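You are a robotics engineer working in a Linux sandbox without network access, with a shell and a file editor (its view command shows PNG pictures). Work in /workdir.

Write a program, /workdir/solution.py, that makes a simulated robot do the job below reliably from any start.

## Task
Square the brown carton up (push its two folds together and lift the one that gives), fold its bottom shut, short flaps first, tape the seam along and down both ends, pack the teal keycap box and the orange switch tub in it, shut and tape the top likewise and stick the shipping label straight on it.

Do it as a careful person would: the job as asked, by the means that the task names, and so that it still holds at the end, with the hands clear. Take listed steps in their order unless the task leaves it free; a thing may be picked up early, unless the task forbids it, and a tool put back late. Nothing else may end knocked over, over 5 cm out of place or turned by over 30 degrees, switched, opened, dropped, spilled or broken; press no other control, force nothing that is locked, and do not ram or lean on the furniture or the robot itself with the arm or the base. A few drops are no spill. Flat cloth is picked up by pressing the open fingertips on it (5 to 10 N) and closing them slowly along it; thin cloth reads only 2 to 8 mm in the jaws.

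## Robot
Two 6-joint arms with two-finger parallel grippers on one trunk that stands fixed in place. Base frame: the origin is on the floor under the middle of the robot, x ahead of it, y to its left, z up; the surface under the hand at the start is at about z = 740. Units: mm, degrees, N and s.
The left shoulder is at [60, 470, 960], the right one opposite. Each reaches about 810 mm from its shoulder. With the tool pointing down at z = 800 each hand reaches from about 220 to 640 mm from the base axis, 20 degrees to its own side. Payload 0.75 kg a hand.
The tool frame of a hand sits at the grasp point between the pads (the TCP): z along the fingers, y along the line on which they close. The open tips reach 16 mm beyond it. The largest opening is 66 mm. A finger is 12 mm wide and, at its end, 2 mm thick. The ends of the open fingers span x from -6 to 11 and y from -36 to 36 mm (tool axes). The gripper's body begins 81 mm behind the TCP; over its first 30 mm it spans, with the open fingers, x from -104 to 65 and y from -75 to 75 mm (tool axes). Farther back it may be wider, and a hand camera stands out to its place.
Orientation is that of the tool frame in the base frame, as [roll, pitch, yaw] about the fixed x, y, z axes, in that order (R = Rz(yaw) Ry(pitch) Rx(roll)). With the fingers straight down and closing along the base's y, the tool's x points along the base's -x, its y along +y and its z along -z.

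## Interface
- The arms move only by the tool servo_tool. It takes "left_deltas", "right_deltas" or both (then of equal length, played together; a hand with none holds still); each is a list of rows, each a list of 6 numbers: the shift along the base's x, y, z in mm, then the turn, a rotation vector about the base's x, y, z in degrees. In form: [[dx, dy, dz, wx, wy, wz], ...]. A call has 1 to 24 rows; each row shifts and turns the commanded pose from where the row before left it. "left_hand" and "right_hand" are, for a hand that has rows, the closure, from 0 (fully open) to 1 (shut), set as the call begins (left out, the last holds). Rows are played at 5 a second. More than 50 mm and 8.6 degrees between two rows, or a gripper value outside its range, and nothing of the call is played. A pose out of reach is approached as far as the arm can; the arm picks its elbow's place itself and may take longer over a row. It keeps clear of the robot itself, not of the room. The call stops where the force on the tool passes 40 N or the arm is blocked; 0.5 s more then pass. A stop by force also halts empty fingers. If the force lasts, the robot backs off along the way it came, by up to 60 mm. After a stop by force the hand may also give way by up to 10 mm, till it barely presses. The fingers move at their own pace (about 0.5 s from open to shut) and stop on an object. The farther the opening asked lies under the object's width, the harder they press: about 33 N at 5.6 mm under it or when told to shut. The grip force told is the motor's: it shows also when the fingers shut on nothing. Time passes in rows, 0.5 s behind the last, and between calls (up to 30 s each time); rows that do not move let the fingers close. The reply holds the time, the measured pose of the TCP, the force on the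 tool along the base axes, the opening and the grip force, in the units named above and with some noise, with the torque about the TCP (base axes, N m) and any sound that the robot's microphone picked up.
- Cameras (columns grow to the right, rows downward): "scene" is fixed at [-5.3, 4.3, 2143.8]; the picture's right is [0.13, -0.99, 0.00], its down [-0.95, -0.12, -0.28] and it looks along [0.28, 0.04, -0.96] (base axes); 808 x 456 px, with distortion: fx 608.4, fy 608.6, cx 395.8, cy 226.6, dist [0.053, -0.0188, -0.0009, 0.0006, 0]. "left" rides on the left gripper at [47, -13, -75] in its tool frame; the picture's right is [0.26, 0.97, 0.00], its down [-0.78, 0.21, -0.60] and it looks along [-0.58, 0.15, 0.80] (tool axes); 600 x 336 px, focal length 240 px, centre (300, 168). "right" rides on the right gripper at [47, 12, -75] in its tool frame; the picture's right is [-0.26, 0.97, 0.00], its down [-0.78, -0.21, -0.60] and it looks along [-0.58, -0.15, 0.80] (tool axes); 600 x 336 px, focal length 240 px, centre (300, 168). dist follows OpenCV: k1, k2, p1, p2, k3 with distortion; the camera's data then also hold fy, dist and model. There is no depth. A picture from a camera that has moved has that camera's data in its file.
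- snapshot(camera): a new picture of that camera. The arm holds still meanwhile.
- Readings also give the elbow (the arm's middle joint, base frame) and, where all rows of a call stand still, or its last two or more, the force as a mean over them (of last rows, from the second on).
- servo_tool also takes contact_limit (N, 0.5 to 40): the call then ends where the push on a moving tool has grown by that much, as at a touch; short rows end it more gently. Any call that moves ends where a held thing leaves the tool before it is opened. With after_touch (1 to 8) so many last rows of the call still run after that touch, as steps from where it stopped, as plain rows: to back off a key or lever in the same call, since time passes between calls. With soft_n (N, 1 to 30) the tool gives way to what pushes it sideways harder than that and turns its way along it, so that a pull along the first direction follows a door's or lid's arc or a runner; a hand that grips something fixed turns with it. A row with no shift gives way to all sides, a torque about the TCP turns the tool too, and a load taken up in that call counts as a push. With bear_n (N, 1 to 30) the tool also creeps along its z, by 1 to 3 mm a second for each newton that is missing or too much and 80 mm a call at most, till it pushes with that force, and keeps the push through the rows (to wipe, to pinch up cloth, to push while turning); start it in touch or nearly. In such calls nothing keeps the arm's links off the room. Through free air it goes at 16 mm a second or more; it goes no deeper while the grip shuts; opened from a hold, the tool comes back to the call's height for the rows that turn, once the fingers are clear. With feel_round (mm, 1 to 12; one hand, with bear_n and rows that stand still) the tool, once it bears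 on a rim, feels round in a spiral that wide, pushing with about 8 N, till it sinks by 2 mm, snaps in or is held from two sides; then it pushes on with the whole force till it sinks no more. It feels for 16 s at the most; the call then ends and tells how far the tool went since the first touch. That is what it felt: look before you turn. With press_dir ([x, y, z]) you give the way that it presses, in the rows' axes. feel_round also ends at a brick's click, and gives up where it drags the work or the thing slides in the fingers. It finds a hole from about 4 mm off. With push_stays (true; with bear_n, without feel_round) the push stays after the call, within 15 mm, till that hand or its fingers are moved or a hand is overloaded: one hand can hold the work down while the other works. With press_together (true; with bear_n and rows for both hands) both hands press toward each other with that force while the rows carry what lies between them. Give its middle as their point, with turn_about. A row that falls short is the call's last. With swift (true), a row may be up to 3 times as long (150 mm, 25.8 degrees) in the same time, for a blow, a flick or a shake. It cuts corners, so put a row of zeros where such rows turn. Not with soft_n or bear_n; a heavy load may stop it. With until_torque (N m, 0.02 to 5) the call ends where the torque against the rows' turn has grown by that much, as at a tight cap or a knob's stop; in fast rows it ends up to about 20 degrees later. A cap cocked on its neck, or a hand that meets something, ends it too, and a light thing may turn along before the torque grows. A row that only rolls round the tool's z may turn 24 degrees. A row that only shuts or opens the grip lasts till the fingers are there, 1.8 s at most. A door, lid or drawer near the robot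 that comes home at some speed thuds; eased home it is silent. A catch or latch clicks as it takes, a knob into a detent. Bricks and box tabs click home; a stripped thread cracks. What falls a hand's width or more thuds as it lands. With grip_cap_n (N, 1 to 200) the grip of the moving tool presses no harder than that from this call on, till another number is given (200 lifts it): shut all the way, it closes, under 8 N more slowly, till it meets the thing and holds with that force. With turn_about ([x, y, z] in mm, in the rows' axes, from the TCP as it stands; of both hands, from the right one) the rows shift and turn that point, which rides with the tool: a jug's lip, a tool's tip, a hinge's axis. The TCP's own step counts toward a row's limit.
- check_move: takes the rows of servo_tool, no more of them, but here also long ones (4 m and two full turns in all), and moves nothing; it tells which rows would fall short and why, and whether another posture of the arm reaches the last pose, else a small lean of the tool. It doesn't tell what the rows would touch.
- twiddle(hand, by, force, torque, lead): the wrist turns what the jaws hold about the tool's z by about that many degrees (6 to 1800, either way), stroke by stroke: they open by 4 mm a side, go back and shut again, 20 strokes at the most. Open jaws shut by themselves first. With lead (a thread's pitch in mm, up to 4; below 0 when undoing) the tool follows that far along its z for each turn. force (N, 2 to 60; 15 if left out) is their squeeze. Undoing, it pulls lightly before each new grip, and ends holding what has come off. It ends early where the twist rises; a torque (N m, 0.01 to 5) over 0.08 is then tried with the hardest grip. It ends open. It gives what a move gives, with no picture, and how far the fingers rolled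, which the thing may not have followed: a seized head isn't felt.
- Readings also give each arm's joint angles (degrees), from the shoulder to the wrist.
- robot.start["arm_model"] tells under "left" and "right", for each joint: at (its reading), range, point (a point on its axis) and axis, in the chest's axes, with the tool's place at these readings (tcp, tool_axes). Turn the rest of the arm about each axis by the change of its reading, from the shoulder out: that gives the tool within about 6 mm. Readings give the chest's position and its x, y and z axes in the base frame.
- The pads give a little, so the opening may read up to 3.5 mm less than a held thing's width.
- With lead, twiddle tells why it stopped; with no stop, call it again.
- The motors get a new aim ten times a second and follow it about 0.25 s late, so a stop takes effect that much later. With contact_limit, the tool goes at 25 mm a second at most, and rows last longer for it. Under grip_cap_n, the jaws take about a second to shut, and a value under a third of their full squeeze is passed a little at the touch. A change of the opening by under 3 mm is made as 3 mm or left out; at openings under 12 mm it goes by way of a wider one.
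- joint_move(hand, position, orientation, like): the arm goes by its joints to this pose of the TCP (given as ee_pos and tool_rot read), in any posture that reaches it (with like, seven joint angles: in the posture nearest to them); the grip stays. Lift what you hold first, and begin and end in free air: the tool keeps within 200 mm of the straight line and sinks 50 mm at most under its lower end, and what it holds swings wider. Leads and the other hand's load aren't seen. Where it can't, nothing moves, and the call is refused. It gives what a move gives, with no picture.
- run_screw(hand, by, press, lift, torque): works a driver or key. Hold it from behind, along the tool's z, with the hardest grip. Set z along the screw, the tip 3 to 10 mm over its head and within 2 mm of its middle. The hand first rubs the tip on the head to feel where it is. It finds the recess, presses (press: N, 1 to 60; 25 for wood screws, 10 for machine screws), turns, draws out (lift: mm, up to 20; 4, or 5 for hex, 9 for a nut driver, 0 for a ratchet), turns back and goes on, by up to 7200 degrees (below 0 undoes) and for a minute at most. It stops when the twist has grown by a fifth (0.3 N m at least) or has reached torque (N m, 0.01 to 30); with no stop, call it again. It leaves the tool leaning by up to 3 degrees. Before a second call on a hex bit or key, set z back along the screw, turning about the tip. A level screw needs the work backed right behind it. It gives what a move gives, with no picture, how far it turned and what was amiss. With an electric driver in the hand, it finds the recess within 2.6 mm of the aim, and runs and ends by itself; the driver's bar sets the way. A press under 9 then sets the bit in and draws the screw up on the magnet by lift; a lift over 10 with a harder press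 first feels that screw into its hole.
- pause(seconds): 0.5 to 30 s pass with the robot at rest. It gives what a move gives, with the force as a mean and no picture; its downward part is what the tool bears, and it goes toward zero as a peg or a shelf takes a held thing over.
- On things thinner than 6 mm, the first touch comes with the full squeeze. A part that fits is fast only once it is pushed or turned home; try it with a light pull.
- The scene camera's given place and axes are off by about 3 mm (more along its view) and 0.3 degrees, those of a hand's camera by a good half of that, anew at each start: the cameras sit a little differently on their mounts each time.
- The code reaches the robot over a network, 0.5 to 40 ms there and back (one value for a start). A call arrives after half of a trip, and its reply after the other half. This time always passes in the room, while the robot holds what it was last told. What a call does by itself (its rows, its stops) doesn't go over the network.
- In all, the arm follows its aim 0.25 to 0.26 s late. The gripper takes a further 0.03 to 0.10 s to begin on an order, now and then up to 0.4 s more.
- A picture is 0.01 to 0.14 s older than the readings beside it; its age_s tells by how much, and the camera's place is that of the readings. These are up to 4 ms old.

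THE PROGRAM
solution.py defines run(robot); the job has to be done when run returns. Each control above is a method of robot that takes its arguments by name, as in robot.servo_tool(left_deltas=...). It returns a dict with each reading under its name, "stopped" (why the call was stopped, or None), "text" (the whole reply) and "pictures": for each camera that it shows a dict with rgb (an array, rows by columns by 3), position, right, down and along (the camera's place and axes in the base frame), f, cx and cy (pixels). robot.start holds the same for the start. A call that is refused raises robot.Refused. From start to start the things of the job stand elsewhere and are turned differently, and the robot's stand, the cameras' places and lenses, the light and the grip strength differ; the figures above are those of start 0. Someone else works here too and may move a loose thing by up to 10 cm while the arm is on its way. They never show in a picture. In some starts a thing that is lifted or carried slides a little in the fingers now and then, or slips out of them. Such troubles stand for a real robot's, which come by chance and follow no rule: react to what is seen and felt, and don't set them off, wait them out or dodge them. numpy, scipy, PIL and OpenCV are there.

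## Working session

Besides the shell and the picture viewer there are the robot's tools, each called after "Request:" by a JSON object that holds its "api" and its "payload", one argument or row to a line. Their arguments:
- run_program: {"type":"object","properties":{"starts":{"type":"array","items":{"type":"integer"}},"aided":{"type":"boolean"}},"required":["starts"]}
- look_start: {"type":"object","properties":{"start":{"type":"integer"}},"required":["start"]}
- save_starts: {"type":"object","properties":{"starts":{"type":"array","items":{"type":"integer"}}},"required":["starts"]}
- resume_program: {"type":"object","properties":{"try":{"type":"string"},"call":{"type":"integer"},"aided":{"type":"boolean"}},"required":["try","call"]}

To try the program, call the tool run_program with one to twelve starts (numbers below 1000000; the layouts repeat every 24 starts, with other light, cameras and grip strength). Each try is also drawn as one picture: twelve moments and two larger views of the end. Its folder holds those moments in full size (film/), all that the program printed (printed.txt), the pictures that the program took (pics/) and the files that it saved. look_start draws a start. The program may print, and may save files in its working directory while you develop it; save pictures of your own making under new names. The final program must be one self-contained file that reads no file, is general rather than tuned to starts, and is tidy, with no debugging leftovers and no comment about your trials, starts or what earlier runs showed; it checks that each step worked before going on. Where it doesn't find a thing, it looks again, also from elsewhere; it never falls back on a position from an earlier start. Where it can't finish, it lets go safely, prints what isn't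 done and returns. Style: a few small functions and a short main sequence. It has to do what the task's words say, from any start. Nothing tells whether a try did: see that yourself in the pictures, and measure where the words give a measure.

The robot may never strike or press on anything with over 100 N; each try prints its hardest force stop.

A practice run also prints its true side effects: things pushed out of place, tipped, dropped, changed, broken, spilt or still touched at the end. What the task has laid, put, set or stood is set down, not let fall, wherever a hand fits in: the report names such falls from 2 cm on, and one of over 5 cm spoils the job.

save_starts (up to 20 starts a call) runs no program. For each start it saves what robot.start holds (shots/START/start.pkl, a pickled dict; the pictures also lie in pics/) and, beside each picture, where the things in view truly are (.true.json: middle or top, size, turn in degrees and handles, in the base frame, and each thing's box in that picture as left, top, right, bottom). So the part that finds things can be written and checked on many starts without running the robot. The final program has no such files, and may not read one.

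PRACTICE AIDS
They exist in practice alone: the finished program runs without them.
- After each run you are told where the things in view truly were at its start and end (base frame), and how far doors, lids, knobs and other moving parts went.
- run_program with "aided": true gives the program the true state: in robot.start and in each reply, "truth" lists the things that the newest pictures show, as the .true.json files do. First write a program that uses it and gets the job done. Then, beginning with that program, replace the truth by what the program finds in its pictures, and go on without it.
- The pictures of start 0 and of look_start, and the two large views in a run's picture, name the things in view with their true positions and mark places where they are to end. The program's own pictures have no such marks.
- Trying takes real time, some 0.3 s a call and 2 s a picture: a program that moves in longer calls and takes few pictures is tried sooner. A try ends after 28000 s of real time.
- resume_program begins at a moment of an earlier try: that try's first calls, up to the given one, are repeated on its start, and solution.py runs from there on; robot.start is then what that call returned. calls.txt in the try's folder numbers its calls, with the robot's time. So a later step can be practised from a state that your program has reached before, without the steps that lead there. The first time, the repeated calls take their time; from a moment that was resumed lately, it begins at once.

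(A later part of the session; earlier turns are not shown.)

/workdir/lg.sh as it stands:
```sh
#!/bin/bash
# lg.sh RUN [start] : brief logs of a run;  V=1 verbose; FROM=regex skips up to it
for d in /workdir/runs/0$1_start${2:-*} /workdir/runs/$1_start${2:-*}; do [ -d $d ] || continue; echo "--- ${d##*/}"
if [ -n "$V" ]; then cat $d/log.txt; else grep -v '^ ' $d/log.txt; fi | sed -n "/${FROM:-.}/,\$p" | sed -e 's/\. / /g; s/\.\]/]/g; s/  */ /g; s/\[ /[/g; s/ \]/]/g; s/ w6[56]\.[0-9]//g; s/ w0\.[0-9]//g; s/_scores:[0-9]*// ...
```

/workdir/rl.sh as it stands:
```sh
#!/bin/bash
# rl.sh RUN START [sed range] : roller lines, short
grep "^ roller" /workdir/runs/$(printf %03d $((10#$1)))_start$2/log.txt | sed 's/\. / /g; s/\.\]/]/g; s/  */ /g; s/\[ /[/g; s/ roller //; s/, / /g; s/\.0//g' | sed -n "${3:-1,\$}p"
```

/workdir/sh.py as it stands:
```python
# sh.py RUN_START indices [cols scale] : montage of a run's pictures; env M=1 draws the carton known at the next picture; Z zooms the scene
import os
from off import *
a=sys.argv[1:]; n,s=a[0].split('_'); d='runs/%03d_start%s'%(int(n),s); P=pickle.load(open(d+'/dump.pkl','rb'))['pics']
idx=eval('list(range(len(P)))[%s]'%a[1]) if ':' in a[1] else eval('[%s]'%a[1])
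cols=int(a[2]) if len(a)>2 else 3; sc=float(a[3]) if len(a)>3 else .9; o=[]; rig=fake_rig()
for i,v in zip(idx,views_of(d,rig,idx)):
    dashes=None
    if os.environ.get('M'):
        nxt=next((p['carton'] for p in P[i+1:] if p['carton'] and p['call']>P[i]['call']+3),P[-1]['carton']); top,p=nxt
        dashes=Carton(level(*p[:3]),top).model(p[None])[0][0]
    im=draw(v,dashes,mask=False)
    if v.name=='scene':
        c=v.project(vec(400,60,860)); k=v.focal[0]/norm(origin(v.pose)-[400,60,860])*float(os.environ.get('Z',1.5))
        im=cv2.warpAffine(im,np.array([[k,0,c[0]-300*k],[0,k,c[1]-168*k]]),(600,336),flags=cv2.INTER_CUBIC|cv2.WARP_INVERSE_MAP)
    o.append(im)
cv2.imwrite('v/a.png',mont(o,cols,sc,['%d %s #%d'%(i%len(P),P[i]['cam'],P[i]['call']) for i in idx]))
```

```bash
cd /workdir; dmesg 2>/dev/null | grep -i "killed process" | tail -5 | cut -c1-170; for s in 6 7 10 13; do grep "==" runs/099_start$s/log.txt | sed 's/== STAGE//; s/grip.*MB/MB/' | tr '\n' ';'; echo; done; cat s2/d_cam.py | sed -n 1,75p; grep -n "def keep" -A3 s2/z_dev.py | cut -c200-700
```

```text
 survey call 69 t 110 cpu 23 MB 553; clear_table call 108 t 162 cpu 78 MB 596; square_up call 180 t 285 cpu 87 MB 637; stand_up call 197 t 327 cpu 91 MB 637; fold_flaps call 267 t 451 cpu 100 MB 637; measured call 306 t 536 cpu 107 MB 637; pinned call 341 t 598 cpu 110 MB 639; tape_seam call 376 t 678 cpu 113 MB 639; turn_over call 405 t 772 cpu 141 MB 715; fill call 497 t 913 cpu 161 MB 715; fold_flaps call 567 t 1033 cpu 172 MB 715; measured call 610 t 1131 cpu 180 MB 715; pinned call 644 t 1191 cpu 184 MB 715; tape_seam call 677 t 1266 cpu 187 MB 715; stick_label call 767 t 1426 cpu 203 MB 788; park call 770 t 1430 cpu 203 MB 788;
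 survey call 69 t 112 cpu 24 MB 658; clear_table call 115 t 172 cpu 78 MB 696; square_up call 188 t 291 cpu 85 MB 745; stand_up call 204 t 330 cpu 89 MB 745; fold_flaps call 275 t 462 cpu 97 MB 745; measured call 311 t 538 cpu 104 MB 745; pinned call 345 t 599 cpu 107 MB 746; tape_seam call 375 t 667 cpu 110 MB 747; turn_over call 404 t 756 cpu 131 MB 780; fill call 520 t 938 cpu 156 MB 780; fold_flaps call 590 t 1060 cpu 167 MB 780; measured call 627 t 1143 cpu 174 MB 780; pinned call 660 t 1202 cpu 177 MB 780; tape_seam call 690 t 1272 cpu 180 MB 780; stick_label call 796 t 1439 cpu 198 MB 826; park call 799 t 1444 cpu 198 MB 826;
 survey call 69 t 111 cpu 25 MB 575; clear_table call 114 t 168 cpu 79 MB 608; square_up call 251 t 440 cpu 100 MB 660; stand_up call 267 t 480 cpu 103 MB 660; fold_flaps call 354 t 631 cpu 117 MB 665; measured call 394 t 715 cpu 123 MB 665; pinned call 429 t 777 cpu 126 MB 666; measured call 499 t 930 cpu 135 MB 667; pinned call 533 t 990 cpu 138 MB 676; measured call 603 t 1140 cpu 147 MB 676; measured call 677 t 1289 cpu 156 MB 676; pinned call 712 t 1351 cpu 159 MB 677;
 survey call 69 t 114 cpu 28 MB 507;


# ---------------------------------------------------------------- pictures

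class View:
    """A picture and the pose of the camera that took it."""

    def __init__(self, rig, arm=None):
        self.arm, self.name = arm, arm.name if arm else "scene"
        data = rig.robot.snapshot(camera=self.name)["pictures"][self.name]
        self.given, self.q = camera_pose(data), arm.q if arm else None
        self.rgb = np.ascontiguousarray(data["rgb"])
        self.focal, self.centre = vec(data["f"], data.get("fy", data["f"])), vec(data["cx"], data["cy"])
        self.dist = np.array(data.get("dist", np.zeros(5)), float)
        self.pose = self.place(arm.offsets, arm.mount) if arm else self.place(None, rig.scene_mount)
        self.free, self.cache = self.free_of_arms(rig), {}
        keep(rig, self)  # DEV

    def place(self, offsets, mount):
        """The camera's pose under a calibration of its arm (if it has one) and its mount."""
        if self.arm is None:
            return self.given @ mount
        on_tool = inverse(forward(self.arm.side, self.q)) @ self.given
        return forward(self.arm.side, self.q + offsets) @ on_tool @ mount

    def free_of_arms(self, rig):
        """A mask of the pixels that no arm hides."""
        corners, parts = vec(*combinations(*[(-1, 1)] * 3)), []
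        for arm in rig.arms:
            if arm is self.arm:
                section = [(-9, -2, 18), (13, -2, 18), (13, 6, 18), (-28, -2, -70), (20, -2, -60), (26, 30, -50), (0, 45, -70)]
                parts += [apply(arm.pose, (section + vec(0, arm.opening / 2, 0)) * (1, side, 1)) for side in (1, -1)]
            else:
                parts += [apply(T, corners * half) for T, half in arm_blocks(arm)[:7]]
        mask = np.ones(self.rgb.shape[:2], np.uint8)
        for points in parts:
            points = points[apply(inverse(self.pose), points)[:, 2] > 5]
            if len(points) > 2:
                cv2.fillConvexPoly(mask, cv2.convexHull(self.project(points).astype(np.int32)), 0)
        return mask

    def project(self, points):
        x, y, depth = np.moveaxis(apply(inverse(self.pose), points), -1, 0)
        x, y = x / np.maximum(depth, 1), y / np.maximum(depth, 1)
        if self.dist.any():
            (k1, k2, p1, p2, k3), r = self.dist, np.minimum(x * x + y * y, 2)
            gain = 1 + r * (k1 + r * (k2 + r * k3))
            x, y = x * gain + 2 * p1 * x * y + p2 * (r + 2 * x * x), y * gain + p1 * (r + 2 * y * y) + 2 * p2 * x * y
        return np.clip(np.stack([x, y], -1) * self.focal + self.centre, -2e4, 2e4)

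    def rays(self, pixels):
        """Unit rays through pixels, in the camera's axes."""
        flat = ((np.reshape(pixels, (-1, 2)) - self.centre) / self.focal).reshape(-1, 1, 2)
        flat = cv2.undistortPoints(flat, np.eye(3), self.dist).reshape(-1, 2)
        return unit(np.c_[flat, np.ones(len(flat))])

    def sample(self, image, points):
        """The image's values where a grid of points shows; zero outside the picture."""
        return cv2.remap(image, self.project(points).astype(np.float32), None, cv2.INTER_LINEAR)


def grid(low, high, height, cell):
    """Points of a level rectangle, x along the columns and y along the rows."""
    return vec(*np.meshgrid(np.arange(low[0], high[0], cell), np.arange(low[1], high[1], cell)), height)


# ---------------------------------------------------------------- calibration

PRINTED_LEVELS = TABLE + vec(32, 62, 75)  # the printed tops of the keycap box, the tub and the label
ARM_SPREAD = vec(1, .5, .7, 3, 2, 3, 1.3, 1.3, 1.0, .17, .17, .17)
SCENE_SPREAD = vec(2.5, 2.5, 4, .25, .25, .25)


def features(view):
    """Rays, rough places and descriptors of the marks that a view shows on the table."""

focal, centre=v.centre, dist=v.dist, where=where(),
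state()), view=v if len(D.pics) < 19 else None))
```

```bash
cd /workdir; for s in 6 7; do ./lg.sh 99 $s | grep -v "^find\|^==\|^furn\|^site fold" | cut -c1-130; done
```

```text
--- 099_start6
site squaring [363 85] -100 [15, 18, 11, 11] score 9 here -1010
slide clearance 9.0 16 21 [363 295 -72] [363 235 -86] [363 160 -100] [363 85 -100]
MOVED brown carton back wall ([384.0, 228.0, 751.0], 116) [398.0, 196.0, 751.0] #117 drag:1328 [array([-10, 24, 17], dtype=int32),
site squaring [363 85] -100 [15, 18, 11, 11] score 9 here -1010
slide clearance 7.0 14 23 [378 265 -68] [363 205 -84] [363 130 -100]
MOVED brown carton back wall ([398.0, 195.0, 750.0], 128) [374.0, 130.0, 751.0] #129 drag:1328 [array([46, 180, 14], dtype=int32),
MOVED brown carton back wall ([374.0, 130.0, 751.0], 129) [352.0, 54.0, 750.0] #130 drag:1328 [array([112, 142, 15], dtype=int32),
MOVED brown carton back wall ([352.0, 54.0, 750.0], 130) [353.0, 8.0, 750.0] #131 drag:1328 [array([134, 173, 16], dtype=int32), a
site squaring [363 85] -100 [15, 18, 11, 11] score 9 here 9
fold miss [1 1.9] span 375.3
fold miss [1 2.4] span 360.1
fold miss [-0 -0.4] span 374.5
fold miss [0 -0.4] span 359.4
fold miss [0.2 -0.4] span 358.1
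gain 9.9
carton #179 P33 q0.32 [384 160 -103 5 51 -3 -1 1] 
lying err [-2 -1 0] 4.0
carton #196 P36 q0.31 [376 153 78 3 52 -1 2 -1] 
carton #218 P39 q0.32 [375 162 77 1 66 -2 83 -1] 
carton #230 P42 q0.33 [356 51 26 4 67 -2 69 -3] 
carton #266 P45 q0.35 [357 52 21 4 92 51 85 48] 
site taping [368 35] 48 [18, 15] score 9 here -1005
MOVED brown carton ([333.0, 123.0, 861.0], 270) [314.0, 88.0, 861.0] #271 slide_shut:1501 [array([37, 25, 31], dtype=int32), array
MOVED brown carton back wall ([383.0, -22.0, 861.0], 270) [424.0, -20.0, 862.0] #271 slide_shut:1501 [array([-12, 170, 31], dtype=
carton #278 P48 q0.34 [367 36 47 0 89 52 85 47] 
site taping [366.9 35.7] 47 [18, 16] score 9 here 9
gun q0.47 [-4.2 3.1 -4 0 -4.6 0] true [4.8 -3.9 -2.9] roller err [0.2 -3.1 1.7]
carton #316 P57 q0.27 [374 39 48 0 90 90 90 90] true [369 34 48 0 90 90 90 90]
carton #375 P60 q0.22 [368 35 48 3 90 90 90 90] true [367 35 48 0 90 90 90 90]
tape [61 59 59 61 62 64 59 58 57 56 55 54 21 29] [0.3 0.3 1.2 0.2 0.2]
site turning [368 35] 5 [14, 14] score 9 here -59
MOVED brown carton ([313.0, 86.0, 861.0], 379) [345.0, 105.0, 861.0] #380 slide_shut:1501 [array([108, 45, 32], dtype=int32), arra
MOVED brown carton back wall ([426.0, -18.0, 861.0], 379) [395.0, -41.0, 861.0] #380 slide_shut:1501 [array([-4, 149, 32], dtype=i
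carton #388 P63 q0.25 [366 33 7 1 90 90 90 90] 
site turning [366.3 32.6] 7 [14, 14] score 9 here 9
carton #404 P66 q0.31 [369 31 6 -2 0 -1 0 -1] 
carton #417 P69 q0.31 [356 50 25 0 -1 -1 2 0] 
carton #433 P72 q0.32 [359 47 25 -1 1 -43 0 -39] 
carton #450 P77 q0.29 [359 47 25 0 1 -44 -2 -37] 
carton #466 P79 q0.33 [357 48 25 -1 0 -43 0 -40] 
inside keycap box [np.int64(5248), np.int64(0)]
carton #482 P84 q0.29 [358 46 25 -1 0 -44 1 -39] 
carton #496 P86 q0.32 [357 48 25 0 0 -43 0 -39] 
inside switch tub [np.int64(6896), np.int64(2080)]
carton #513 P89 q0.36 [356 48 25 -1 60 -43 57 -38] 
carton #529 P92 q0.35 [358 47 22 -1 60 -13 56 -10] 
carton #566 P95 q0.36 [359 46 20 1 87 52 84 46] 
site taping [368 35] 48 [12, 15] score 9 here -1005
MOVED brown carton ([335.0, 117.0, 787.0], 570) [313.0, 86.0, 787.0] #571 slide_shut:1501 [array([31, 36, 25], dtype=int32), array
MOVED brown carton back wall ([388.0, -27.0, 787.0], 570) [425.0, -20.0, 787.0] #571 slide_shut:1501 [array([-21, 180, 25], dtype=
carton #578 P98 q0.33 [366 36 48 -1 91 55 87 45] 
site taping [368 35] 48 [12, 15] score 9 here 8
gun q0.47 [-3.6 2.1 -5 0 -3.1 0] true [3.5 -3.2 -4.3] roller err [0.2 -2.3 2.1]
carton #620 P109 q0.26 [366 36 49 1 90 90 90 90] 
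carton #676 P112 q0.23 [367 32 48 1 90 90 90 90] true [366 32 48 -1 90 90 90 90]
tape [48 53 53 54 55 54 56 59 56 56 55 56 47 43] [0.5 0.5 1.3 0.2 0.2]
carton #683 P115 q0.23 [367 32 48 -1 90 90 90 90] true [366 32 48 -1 90 90 90 90]
site labelling [332 125] 48 [12] score 6 here -30
MOVED brown carton ([311.0, 82.0, 787.0], 686) [287.0, 140.0, 787.0] #687 slide_shut:1501 [array([28, 127, 25], dtype=int32), arra
MOVED brown carton back wall ([426.0, -19.0, 787.0], 686) [403.0, 39.0, 787.0] #687 slide_shut:1501 [array([-86, 228, 25], dtype=i
MOVED brown carton ([287.0, 140.0, 787.0], 687) [275.0, 171.0, 787.0] #688 slide_shut:1501 [array([40, 100, 25], dtype=int32), arr
MOVED brown carton back wall ([403.0, 39.0, 787.0], 687) [392.0, 70.0, 787.0] #688 slide_shut:1501 [array([-75, 201, 25], dtype=in
carton #695 P118 q0.23 [332 121 49 -2 90 90 90 90] true [331 122 49 -1 90 90 90 90]
site labelling [332 125] 48 [12] score 10 here 9
carton #720 P123 q0.24 [331 122 49 -1 90 90 90 90] 
label in hand [0.8 1.4 10.5 -11.5 -0.1] 0.38
carton #745 P127 q0.22 [331 121 49 -1 90 90 90 90] true [331 121 49 -1 90 90 90 90]
label [-11 24 -77] 0.2
--- 099_start7
site squaring [381 70] -100 [15, 18, 11, 11] score 8 here -1004
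slide clearance 22.0 9 11 [456 190 -90] [381 115 -100]
MOVED brown carton back wall ([446.0, 120.0, 750.0], 124) [370.0, 35.0, 750.0] #125 drag:1328 [array([59, 123, 17], dtype=int32), 
MOVED brown carton back wall ([370.0, 35.0, 750.0], 125) [371.0, 5.0, 750.0] #126 drag:1328 [array([134, 178, 15], dtype=int32), a
site squaring [381 70] -100 [15, 18, 11, 11] score 8 here 8
fold miss [0.8 1.6] span 370.6
fold miss [0.6 0.8] span 361.4
fold miss [0.9 0.8] span 361.7
gain 0.6
fold miss [2 0.5] span 373.3
fold miss [1.2 1.1] span 361.8
fold miss [0.5 1.8] span 361.4
gain 10.9
carton #187 P31 q0.32 [402 144 -102 5 51 -1 1 3] 
lying err [-1 -3 1] 3.799999999999997
carton #203 P34 q0.32 [391 138 81 5 52 -3 1 -1] 
carton #225 P37 q0.35 [388 144 81 3 64 -3 86 -3] 
carton #237 P40 q0.34 [385 53 27 3 65 -1 77 -1] 
carton #274 P43 q0.33 [383 52 22 0 86 53 85 50] 
site taping [394 35] 44 [18, 17] score 9 here -1005
MOVED brown carton ([351.0, 132.0, 861.0], 278) [340.0, 101.0, 861.0] #279 slide_shut:1501 [array([54, 16, 32], dtype=int32), arra
MOVED brown carton back wall ([410.0, -10.0, 861.0], 278) [442.0, -13.0, 861.0] #279 slide_shut:1501 [array([-4, 158, 32], dtype=i
carton #286 P46 q0.33 [390 36 43 1 87 50 83 50] 
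site taping [394 35] 44 [18, 17] score 9 here 9
gun q0.48 [-4.4 -1.9 -2.9 0.3 -3.8 0.7] true [3.6 -5.3 -2.9] roller err [-1.2 -0.3 -0.4]
carton #321 P55 q0.30 [399 35 49 -3 90 90 90 90] 
carton #374 P58 q0.24 [397 34 48 2 90 90 90 90] 
tape [61 64 60 62 62 60 59 59 56 56 57 56 37 35] [0.6 0.7 1.2 0.2 0.2]
site turning [382 35] 5 [14, 14] score 10 here -1004
MOVED brown carton ([338.0, 94.0, 861.0], 378) [360.0, 115.0, 862.0] #379 slide_shut:1501 [array([105, 38, 33], dtype=int32), arra
MOVED brown carton back wall ([452.0, -9.0, 861.0], 378) [406.0, -32.0, 862.0] #379 slide_shut:1501 [array([-8, 141, 33], dtype=in
carton #387 P61 q0.26 [380 33 4 1 90 90 90 90] 
site turning [382 35] 5 [14, 14] score 10 here 9
carton #403 P64 q0.31 [382 32 5 -2 -1 -2 0 2] 
carton #416 P67 q0.30 [383 50 25 -2 -1 -2 1 -1] 
carton #432 P70 q0.32 [383 50 26 -1 -1 -42 2 -41] 
MOVED teal keycap box ([360.0, -358.0, 756.0], 437) [339.0, -420.0, 756.0] #438 carry:1180 [array([0, 579, 331], dtype=int32), arr
TROUBLE fill the keycap box is not in the fingers #442 [('carry', 1183), ('check_grip', 1138)]
carton #451 P75 q0.32 [384 50 26 0 -1 -42 1 -43] 
plan carry:1177 r -4
carton #471 P82 q0.25 [384 53 24 0 0 -42 -3 -42] 
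carton #487 P84 q0.31 [383 50 26 0 -1 -42 1 -43] 
inside keycap box [np.int64(5248), np.int64(0)]
carton #504 P89 q0.26 [383 47 26 0 -2 -44 2 -43] 
carton #519 P91 q0.30 [383 50 26 0 -1 -43 2 -42] 
inside switch tub [np.int64(6592), np.int64(2160)]
carton #536 P94 q0.35 [384 51 26 -1 59 -43 62 -42] 
carton #552 P97 q0.34 [380 52 24 0 59 -12 62 -10] 
carton #589 P100 q0.37 [382 50 21 -4 92 53 86 46] 
site taping [394 35] 44 [17, 17] score 9 here -1005
MOVED brown carton ([350.0, 129.0, 787.0], 593) [337.0, 100.0, 787.0] #594 slide_shut:1501 [array([51, 26, 27], dtype=int32), arra
MOVED brown carton back wall ([410.0, -13.0, 788.0], 593) [443.0, -11.0, 788.0] #594 slide_shut:1501 [array([-8, 168, 26], dtype=i
carton #601 P103 q0.36 [389 36 43 -4 90 53 86 46] 
site taping [394 35] 44 [17, 17] score 9 here 9
gun q0.48 [-1.4 -0.7 -2.6 0.9 -0.4 0.7] true [-0.2 -2.1 -2.6] roller err [-1.1 -1.4 -1.4]
carton #637 P112 q0.26 [386 35 44 -2 90 90 90 90] true [391 37 44 -1 90 90 90 90]
carton #689 P115 q0.25 [391 35 44 -1 90 90 90 90] 
tape [59 59 56 57 60 59 57 56 54 49 48 47 40 37] [0.3 0.4 0.7 0.2 0.2]
carton #696 P118 q0.24 [391 35 44 -2 90 90 90 90] 
site labelling [406 20] 48 [10] score 9 here -1
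carton #707 P121 q0.23 [405 21 47 -2 90 90 90 90] true [404 22 46 -1 90 90 90 90]
site labelling [406 20] 48 [10] score 10 here 5
carton #733 P126 q0.26 [405 21 47 0 90 90 90 90] 
label in hand [-4.9 0.8 -3.8 -2.2 4.2] 0.38
[50.6 23.9 103.6 93.8 12.7 0.7]
TROUBLE stick_label the right arm does not reach [388 -1 911] #737 [('rows_needed', 259), ('leg', 252)]
carton #744 P130 q0.27 [406 22 47 0 90 90 90 90] 
plan lay_label:2190 r -12
carton #749 P132 q0.28 [404 20 47 -2 90 90 90 90] 
label in hand [5.5 3.2 9.1 -12.4 -4.5] 0.39
carton #774 P136 q0.23 [405 22 47 -2 90 90 90 90] true [404 21 46 -1 90 90 90 90]
label [-6 26 -77] 1.8
```

```bash
cd /workdir; FROM='STAGE stand_up' ./lg.sh 99 10 | grep -v "^==\|^site fold" | cut -c1-130; ./rl.sh 99 10 1,32 | cut -c1-90; ./lg.sh 99 13 | head -20 | cut -c1-150
```

```text
--- 099_start10
carton #288 P51 q0.33 [393 166 74 3 64 -2 66 -2] 
carton #300 P54 q0.31 [372 53 27 4 63 -1 66 -2] 
carton #337 P57 q0.31 [364 54 23 2 91 51 89 -28] true [363 54 23 0 88 52 87 46]
carton #353 P60 q0.33 [364 55 23 4 92 50 86 44] 
site taping [398 35] 44 [18, 17] score 9 here -1005
MOVED brown carton back wall ([379.0, -19.0, 861.0], 357) [427.0, -22.0, 861.0] #358 slide_shut:1501 [array([29, 168, 34], dtype=i
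carton #366 P63 q0.30 [394 37 42 -2 87 51 83 48] 
site taping [398 35] 44 [18, 17] score 9 here 9
find tape gun m0.69 q0.37 [478 557] 2 err [-0.3 1.9] 0.7
gun q0.46 [-7.7 2 -5 -0.1 -5 0.6] true [4.8 -7.2 -0.8] roller err [0.1 -4.2 3.6]
carton #404 P72 q0.29 [405 39 46 -5 90 90 90 90] true [400 34 46 0 90 90 90 90]
carton #460 P75 q0.22 [399 38 45 3 90 90 90 90] true [398 37 46 1 90 90 90 90]
tape [72 70 60 64 65 66 63 61 56 53 52 49 8 16] [0.3 0.3 0.7 0.2 0.2]
TROUBLE tape_seam the tape does not cover the seam and both ends #460 [('tape_seam', 2023), ('check_tape', 2010)]
carton #470 P78 q0.24 [399 38 46 2 90 90 90 90] 
site taping [398.6 37.9] 46 [18, 15] score 10 here 10
find tape gun m0.69 q0.37 [491 555] -2 err [1 1.8] 0.3
gun q0.48 [0.8 2.6 -5.3 0.2 -3.3 0.3] true [2.8 1.6 -1] roller err [0.7 -3.4 2.8]
carton #507 P87 q0.24 [392 32 46 9 90 90 90 90] true [398 39 46 1 nan 90 90 90]
carton #564 P90 q0.23 [398 36 45 3 90 90 90 90] true [397 36 45 1 90 90 90 90]
tape [70 69 63 65 67 63 62 60 56 54 53 49 0 11] [0.3 0.4 0.7 0.2 0.1]
TROUBLE tape_seam the tape does not cover the seam and both ends #564 [('tape_seam', 2023), ('check_tape', 2010)]
carton #574 P93 q0.25 [398 37 45 1 90 90 90 90] 
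site taping [398.3 36.7] 45 [18, 15] score 10 here 10
find tape gun m0.70 q0.38 [492 555] -2 err [-0.1 1.1] -0.1
gun q0.46 [-2.1 2.4 -4.5 0.1 -2.3 0.3] true [1.5 -0.8 0.3] roller err [1.2 -3.5 2.2]
carton #613 P102 q0.22 [382 59 45 -4 90 90 90 90] true [397 38 45 1 nan 90 90 90]
TROUBLE tape_seam the tape does not catch on the carton #626 [('tape_near_end', 1952), ('catch', 1945)]
carton #648 P105 q0.21 [380 37 42 1 90 90 90 90] true [394 18 43 1 90 90 90 90]
site taping [398 35] 44 [18, 17] score 9 here 9
find tape gun m0.68 q0.37 [501 556] -4 err [0.8 1.3] 0.1
gun q0.47 [-0.5 2.9 -5 0.3 -2.8 -0.3] true [1.8 -1.1 -0.4] roller err [-0.2 -1.9 1.7]
carton #687 P114 q0.28 [398 27 43 -6 90 90 90 90] true [393 21 43 0 nan 90 90 90]
carton #743 P117 q0.23 [393 21 42 1 90 90 90 90] true [393 20 42 1 90 90 90 90]
tape [71 73 61 62 64 66 63 61 56 54 49 49 1 5] [0.3 0.3 0.7 0.2 0.2]
TROUBLE tape_seam the tape does not cover the seam and both ends #743 [('tape_seam', 2023), ('check_tape', 2010)]
TROUBLE run the tape does not cover the seam and both ends #747 [('tape_seam', 2023), ('check_tape', 2010)]
(-140 20 -4 0 0 '') [-142 3 19] -4 T[-147 -2 19]-4 w21.8
(-130 -44 -4 0 0 '') [-130 4 -47] -4 T[-135 -1 -47]-4 w21.8
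(-128 -44 1 0 4 '') [-123 3 -47] 0 T[-127 -1 -47]1 w21.8
(-123 -44 1 0 4 '') [-121 3 -47] 0 T[-127 -2 -46]1 w21.8
(-121 -44 1 0 4 '') [-120 3 -47] 0 T[-128 -1 -46]2 w21.8
(-120 -26 1 0 4 '') [-120 4 -29] 1 T[-127 -2 -29]2 w21.8
(-120 -44 1 0 5 ' rip') [-118 4 -46] 0 T[-127 -1 -46]2 w21.8
(-118 -44 1 0 5.5 '') [-116 3 -46] 0 T[-128 -1 -46]3 w21.8
(-116 -28 1 0 5.5 ' rip') [-114 2 -28] 0 T[-127 -3 -29]3 w21.8
(-114 -14 1 0 5.5 ' rip') [-119 2 -19] 2 T[-129 -2 -19]4 w22.1
(-119 -2 1 0 5.5 '') [-115 2 -3] 1 T[-124 -6 -3]3 w22.1
(-126 2 -4 0 0 ' rip') [-129 4 -0] -4 T[-137 -4 -2]-2 w21.8
(-126 26 -4 0 0 '') [-127 4 24] -4 T[-135 -6 23]-3 w21.8
(-94 26 -4 0 0 '') [-96 4 22] -4 T[-106 -5 20]-2 w21.8
(-92 10 -4 9 0 '') [-100 3 10] -3 T[-105 -4 10]-2 w21.8
(-75 9 0 12 1 ' rip') [-79 0 10] 1 T[-84 -6 10]1 w21.8
(-25 10 9 17 1 ' rip rip') [-28 2 9] 9 T[-33 -4 9]10 w21.8
(40 10 10 17 1 ' rip rip') [39 3 9] 10 T[31 -4 10]11 w21.8
(85 10 11 17 1 ' rip') [86 5 9] 11 T[80 -1 10]12 w21.8
(100 10 22 13 0 ' rip') [98 5 7] 21 T[91 -0 9]22 w21.8
(112 12 42 3 0 '') [114 5 5] 41 T[108 -3 10]42 w21.8
(133 4 56 0 0 '') [131 2 3] 56 T[127 -5 8]57 w21.8
(133 -19 56 0 0 '') [131 3 -21] 56 T[126 -2 -15]57 w21.8
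(128 -19 56 0 -4 ' rip') [118 0 -19] 57 T[114 -7 -14]57 w21.8
(117 -38 56 0 -5.5 ' rip') [116 1 -35] 57 T[116 -6 -34]55 w21.8
(115 -48 56 0 -5.5 '') [115 0 -40] 56 T[116 -6 -41]55 w21.8
(115 -48 44 0 -4 ' rip') [114 2 -48] 44 T[117 -1 -48]42 w21.8
(113 -48 36 0 -4 ' snap') [121 1 -49] 35 T[118 -1 -46]34 w22.1
(150 -44 35 0 0 '') [149 5 -45] 35 T[152 -1 -45]33 w22.1
(155 30 10 0 0 '') [151 4 28] 10 T[153 -1 30]9 w22.1
(-140 20 -4 0 0 '') [-141 3 16] -4 T[-144 -2 17]-4 w21.8
(-130 -44 -4 0 0 '') [-131 5 -51] -4 T[-134 -0 -50]-4 w21.8
--- 099_start13
furniture 194.0 640.0 678.0
find flat carton m0.90 q0.25 [371 170] -117 err [-0.6 -3.9] -0.2
find keycap box m0.63 q0.28 [333 -136] -81 err [-1 -3.2] 1.1
find switch tub m0.73 q0.37 [555 168] 0 err [-2.6 2.7] 0.0
find tape gun m0.79 q0.36 [424 514] 9 err [-1.2 0.4] -0.8
find label m0.77 q0.55 [425 -118] 14 err [-1.6 -0.2] -0.7 gauge [-2.8 1.2 -0.2] res [2.3 0.4 2.3 0.3 1.7]
== survey call 69 t 114 cpu 28 grip 0.3 MB 507
plan carry:1177 l -16
find keycap box m0.66 q0.31 [333 -136] -82 err [-0.2 -0.7] 0.8
TROUBLE set_aside the keycap box is not in the fingers #79 [('carry', 1183), ('check_grip', 1138)]
plan carry:1177 l -16
find keycap box m0.54 q0.29 [360 -119] -85 err [1.4 0.6] -1.4
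plan carry:1177 l -46
TROUBLE set_aside the left hand cannot get to where it is needed #86 [('set_aside', 1223), ('carry', 1177)]
plan carry:1177 l -46
TROUBLE set_aside the left hand cannot get to where it is needed #90 [('set_aside', 1223), ('carry', 1177)]
plan carry:1177 l -46
TROUBLE set_aside the left hand cannot get to where it is needed #94 [('set_aside', 1223), ('carry', 1177)]
TROUBLE clear_table the left hand cannot get to where it is needed #98 [('set_aside', 1223), ('carry', 1177)]
```

```bash
cd /workdir; python3 sh.py 99_10 76,77 2 1.3; cp v/a.png v/b.png; python3 sh.py 99_6 61,62 2 1.3; python3 -c "
import cv2,numpy as np
a,b=cv2.imread('v/b.png'),cv2.imread('v/a.png'); cv2.imwrite('v/a.png',np.vstack([a,b]))"
```

```text
(no output)
```

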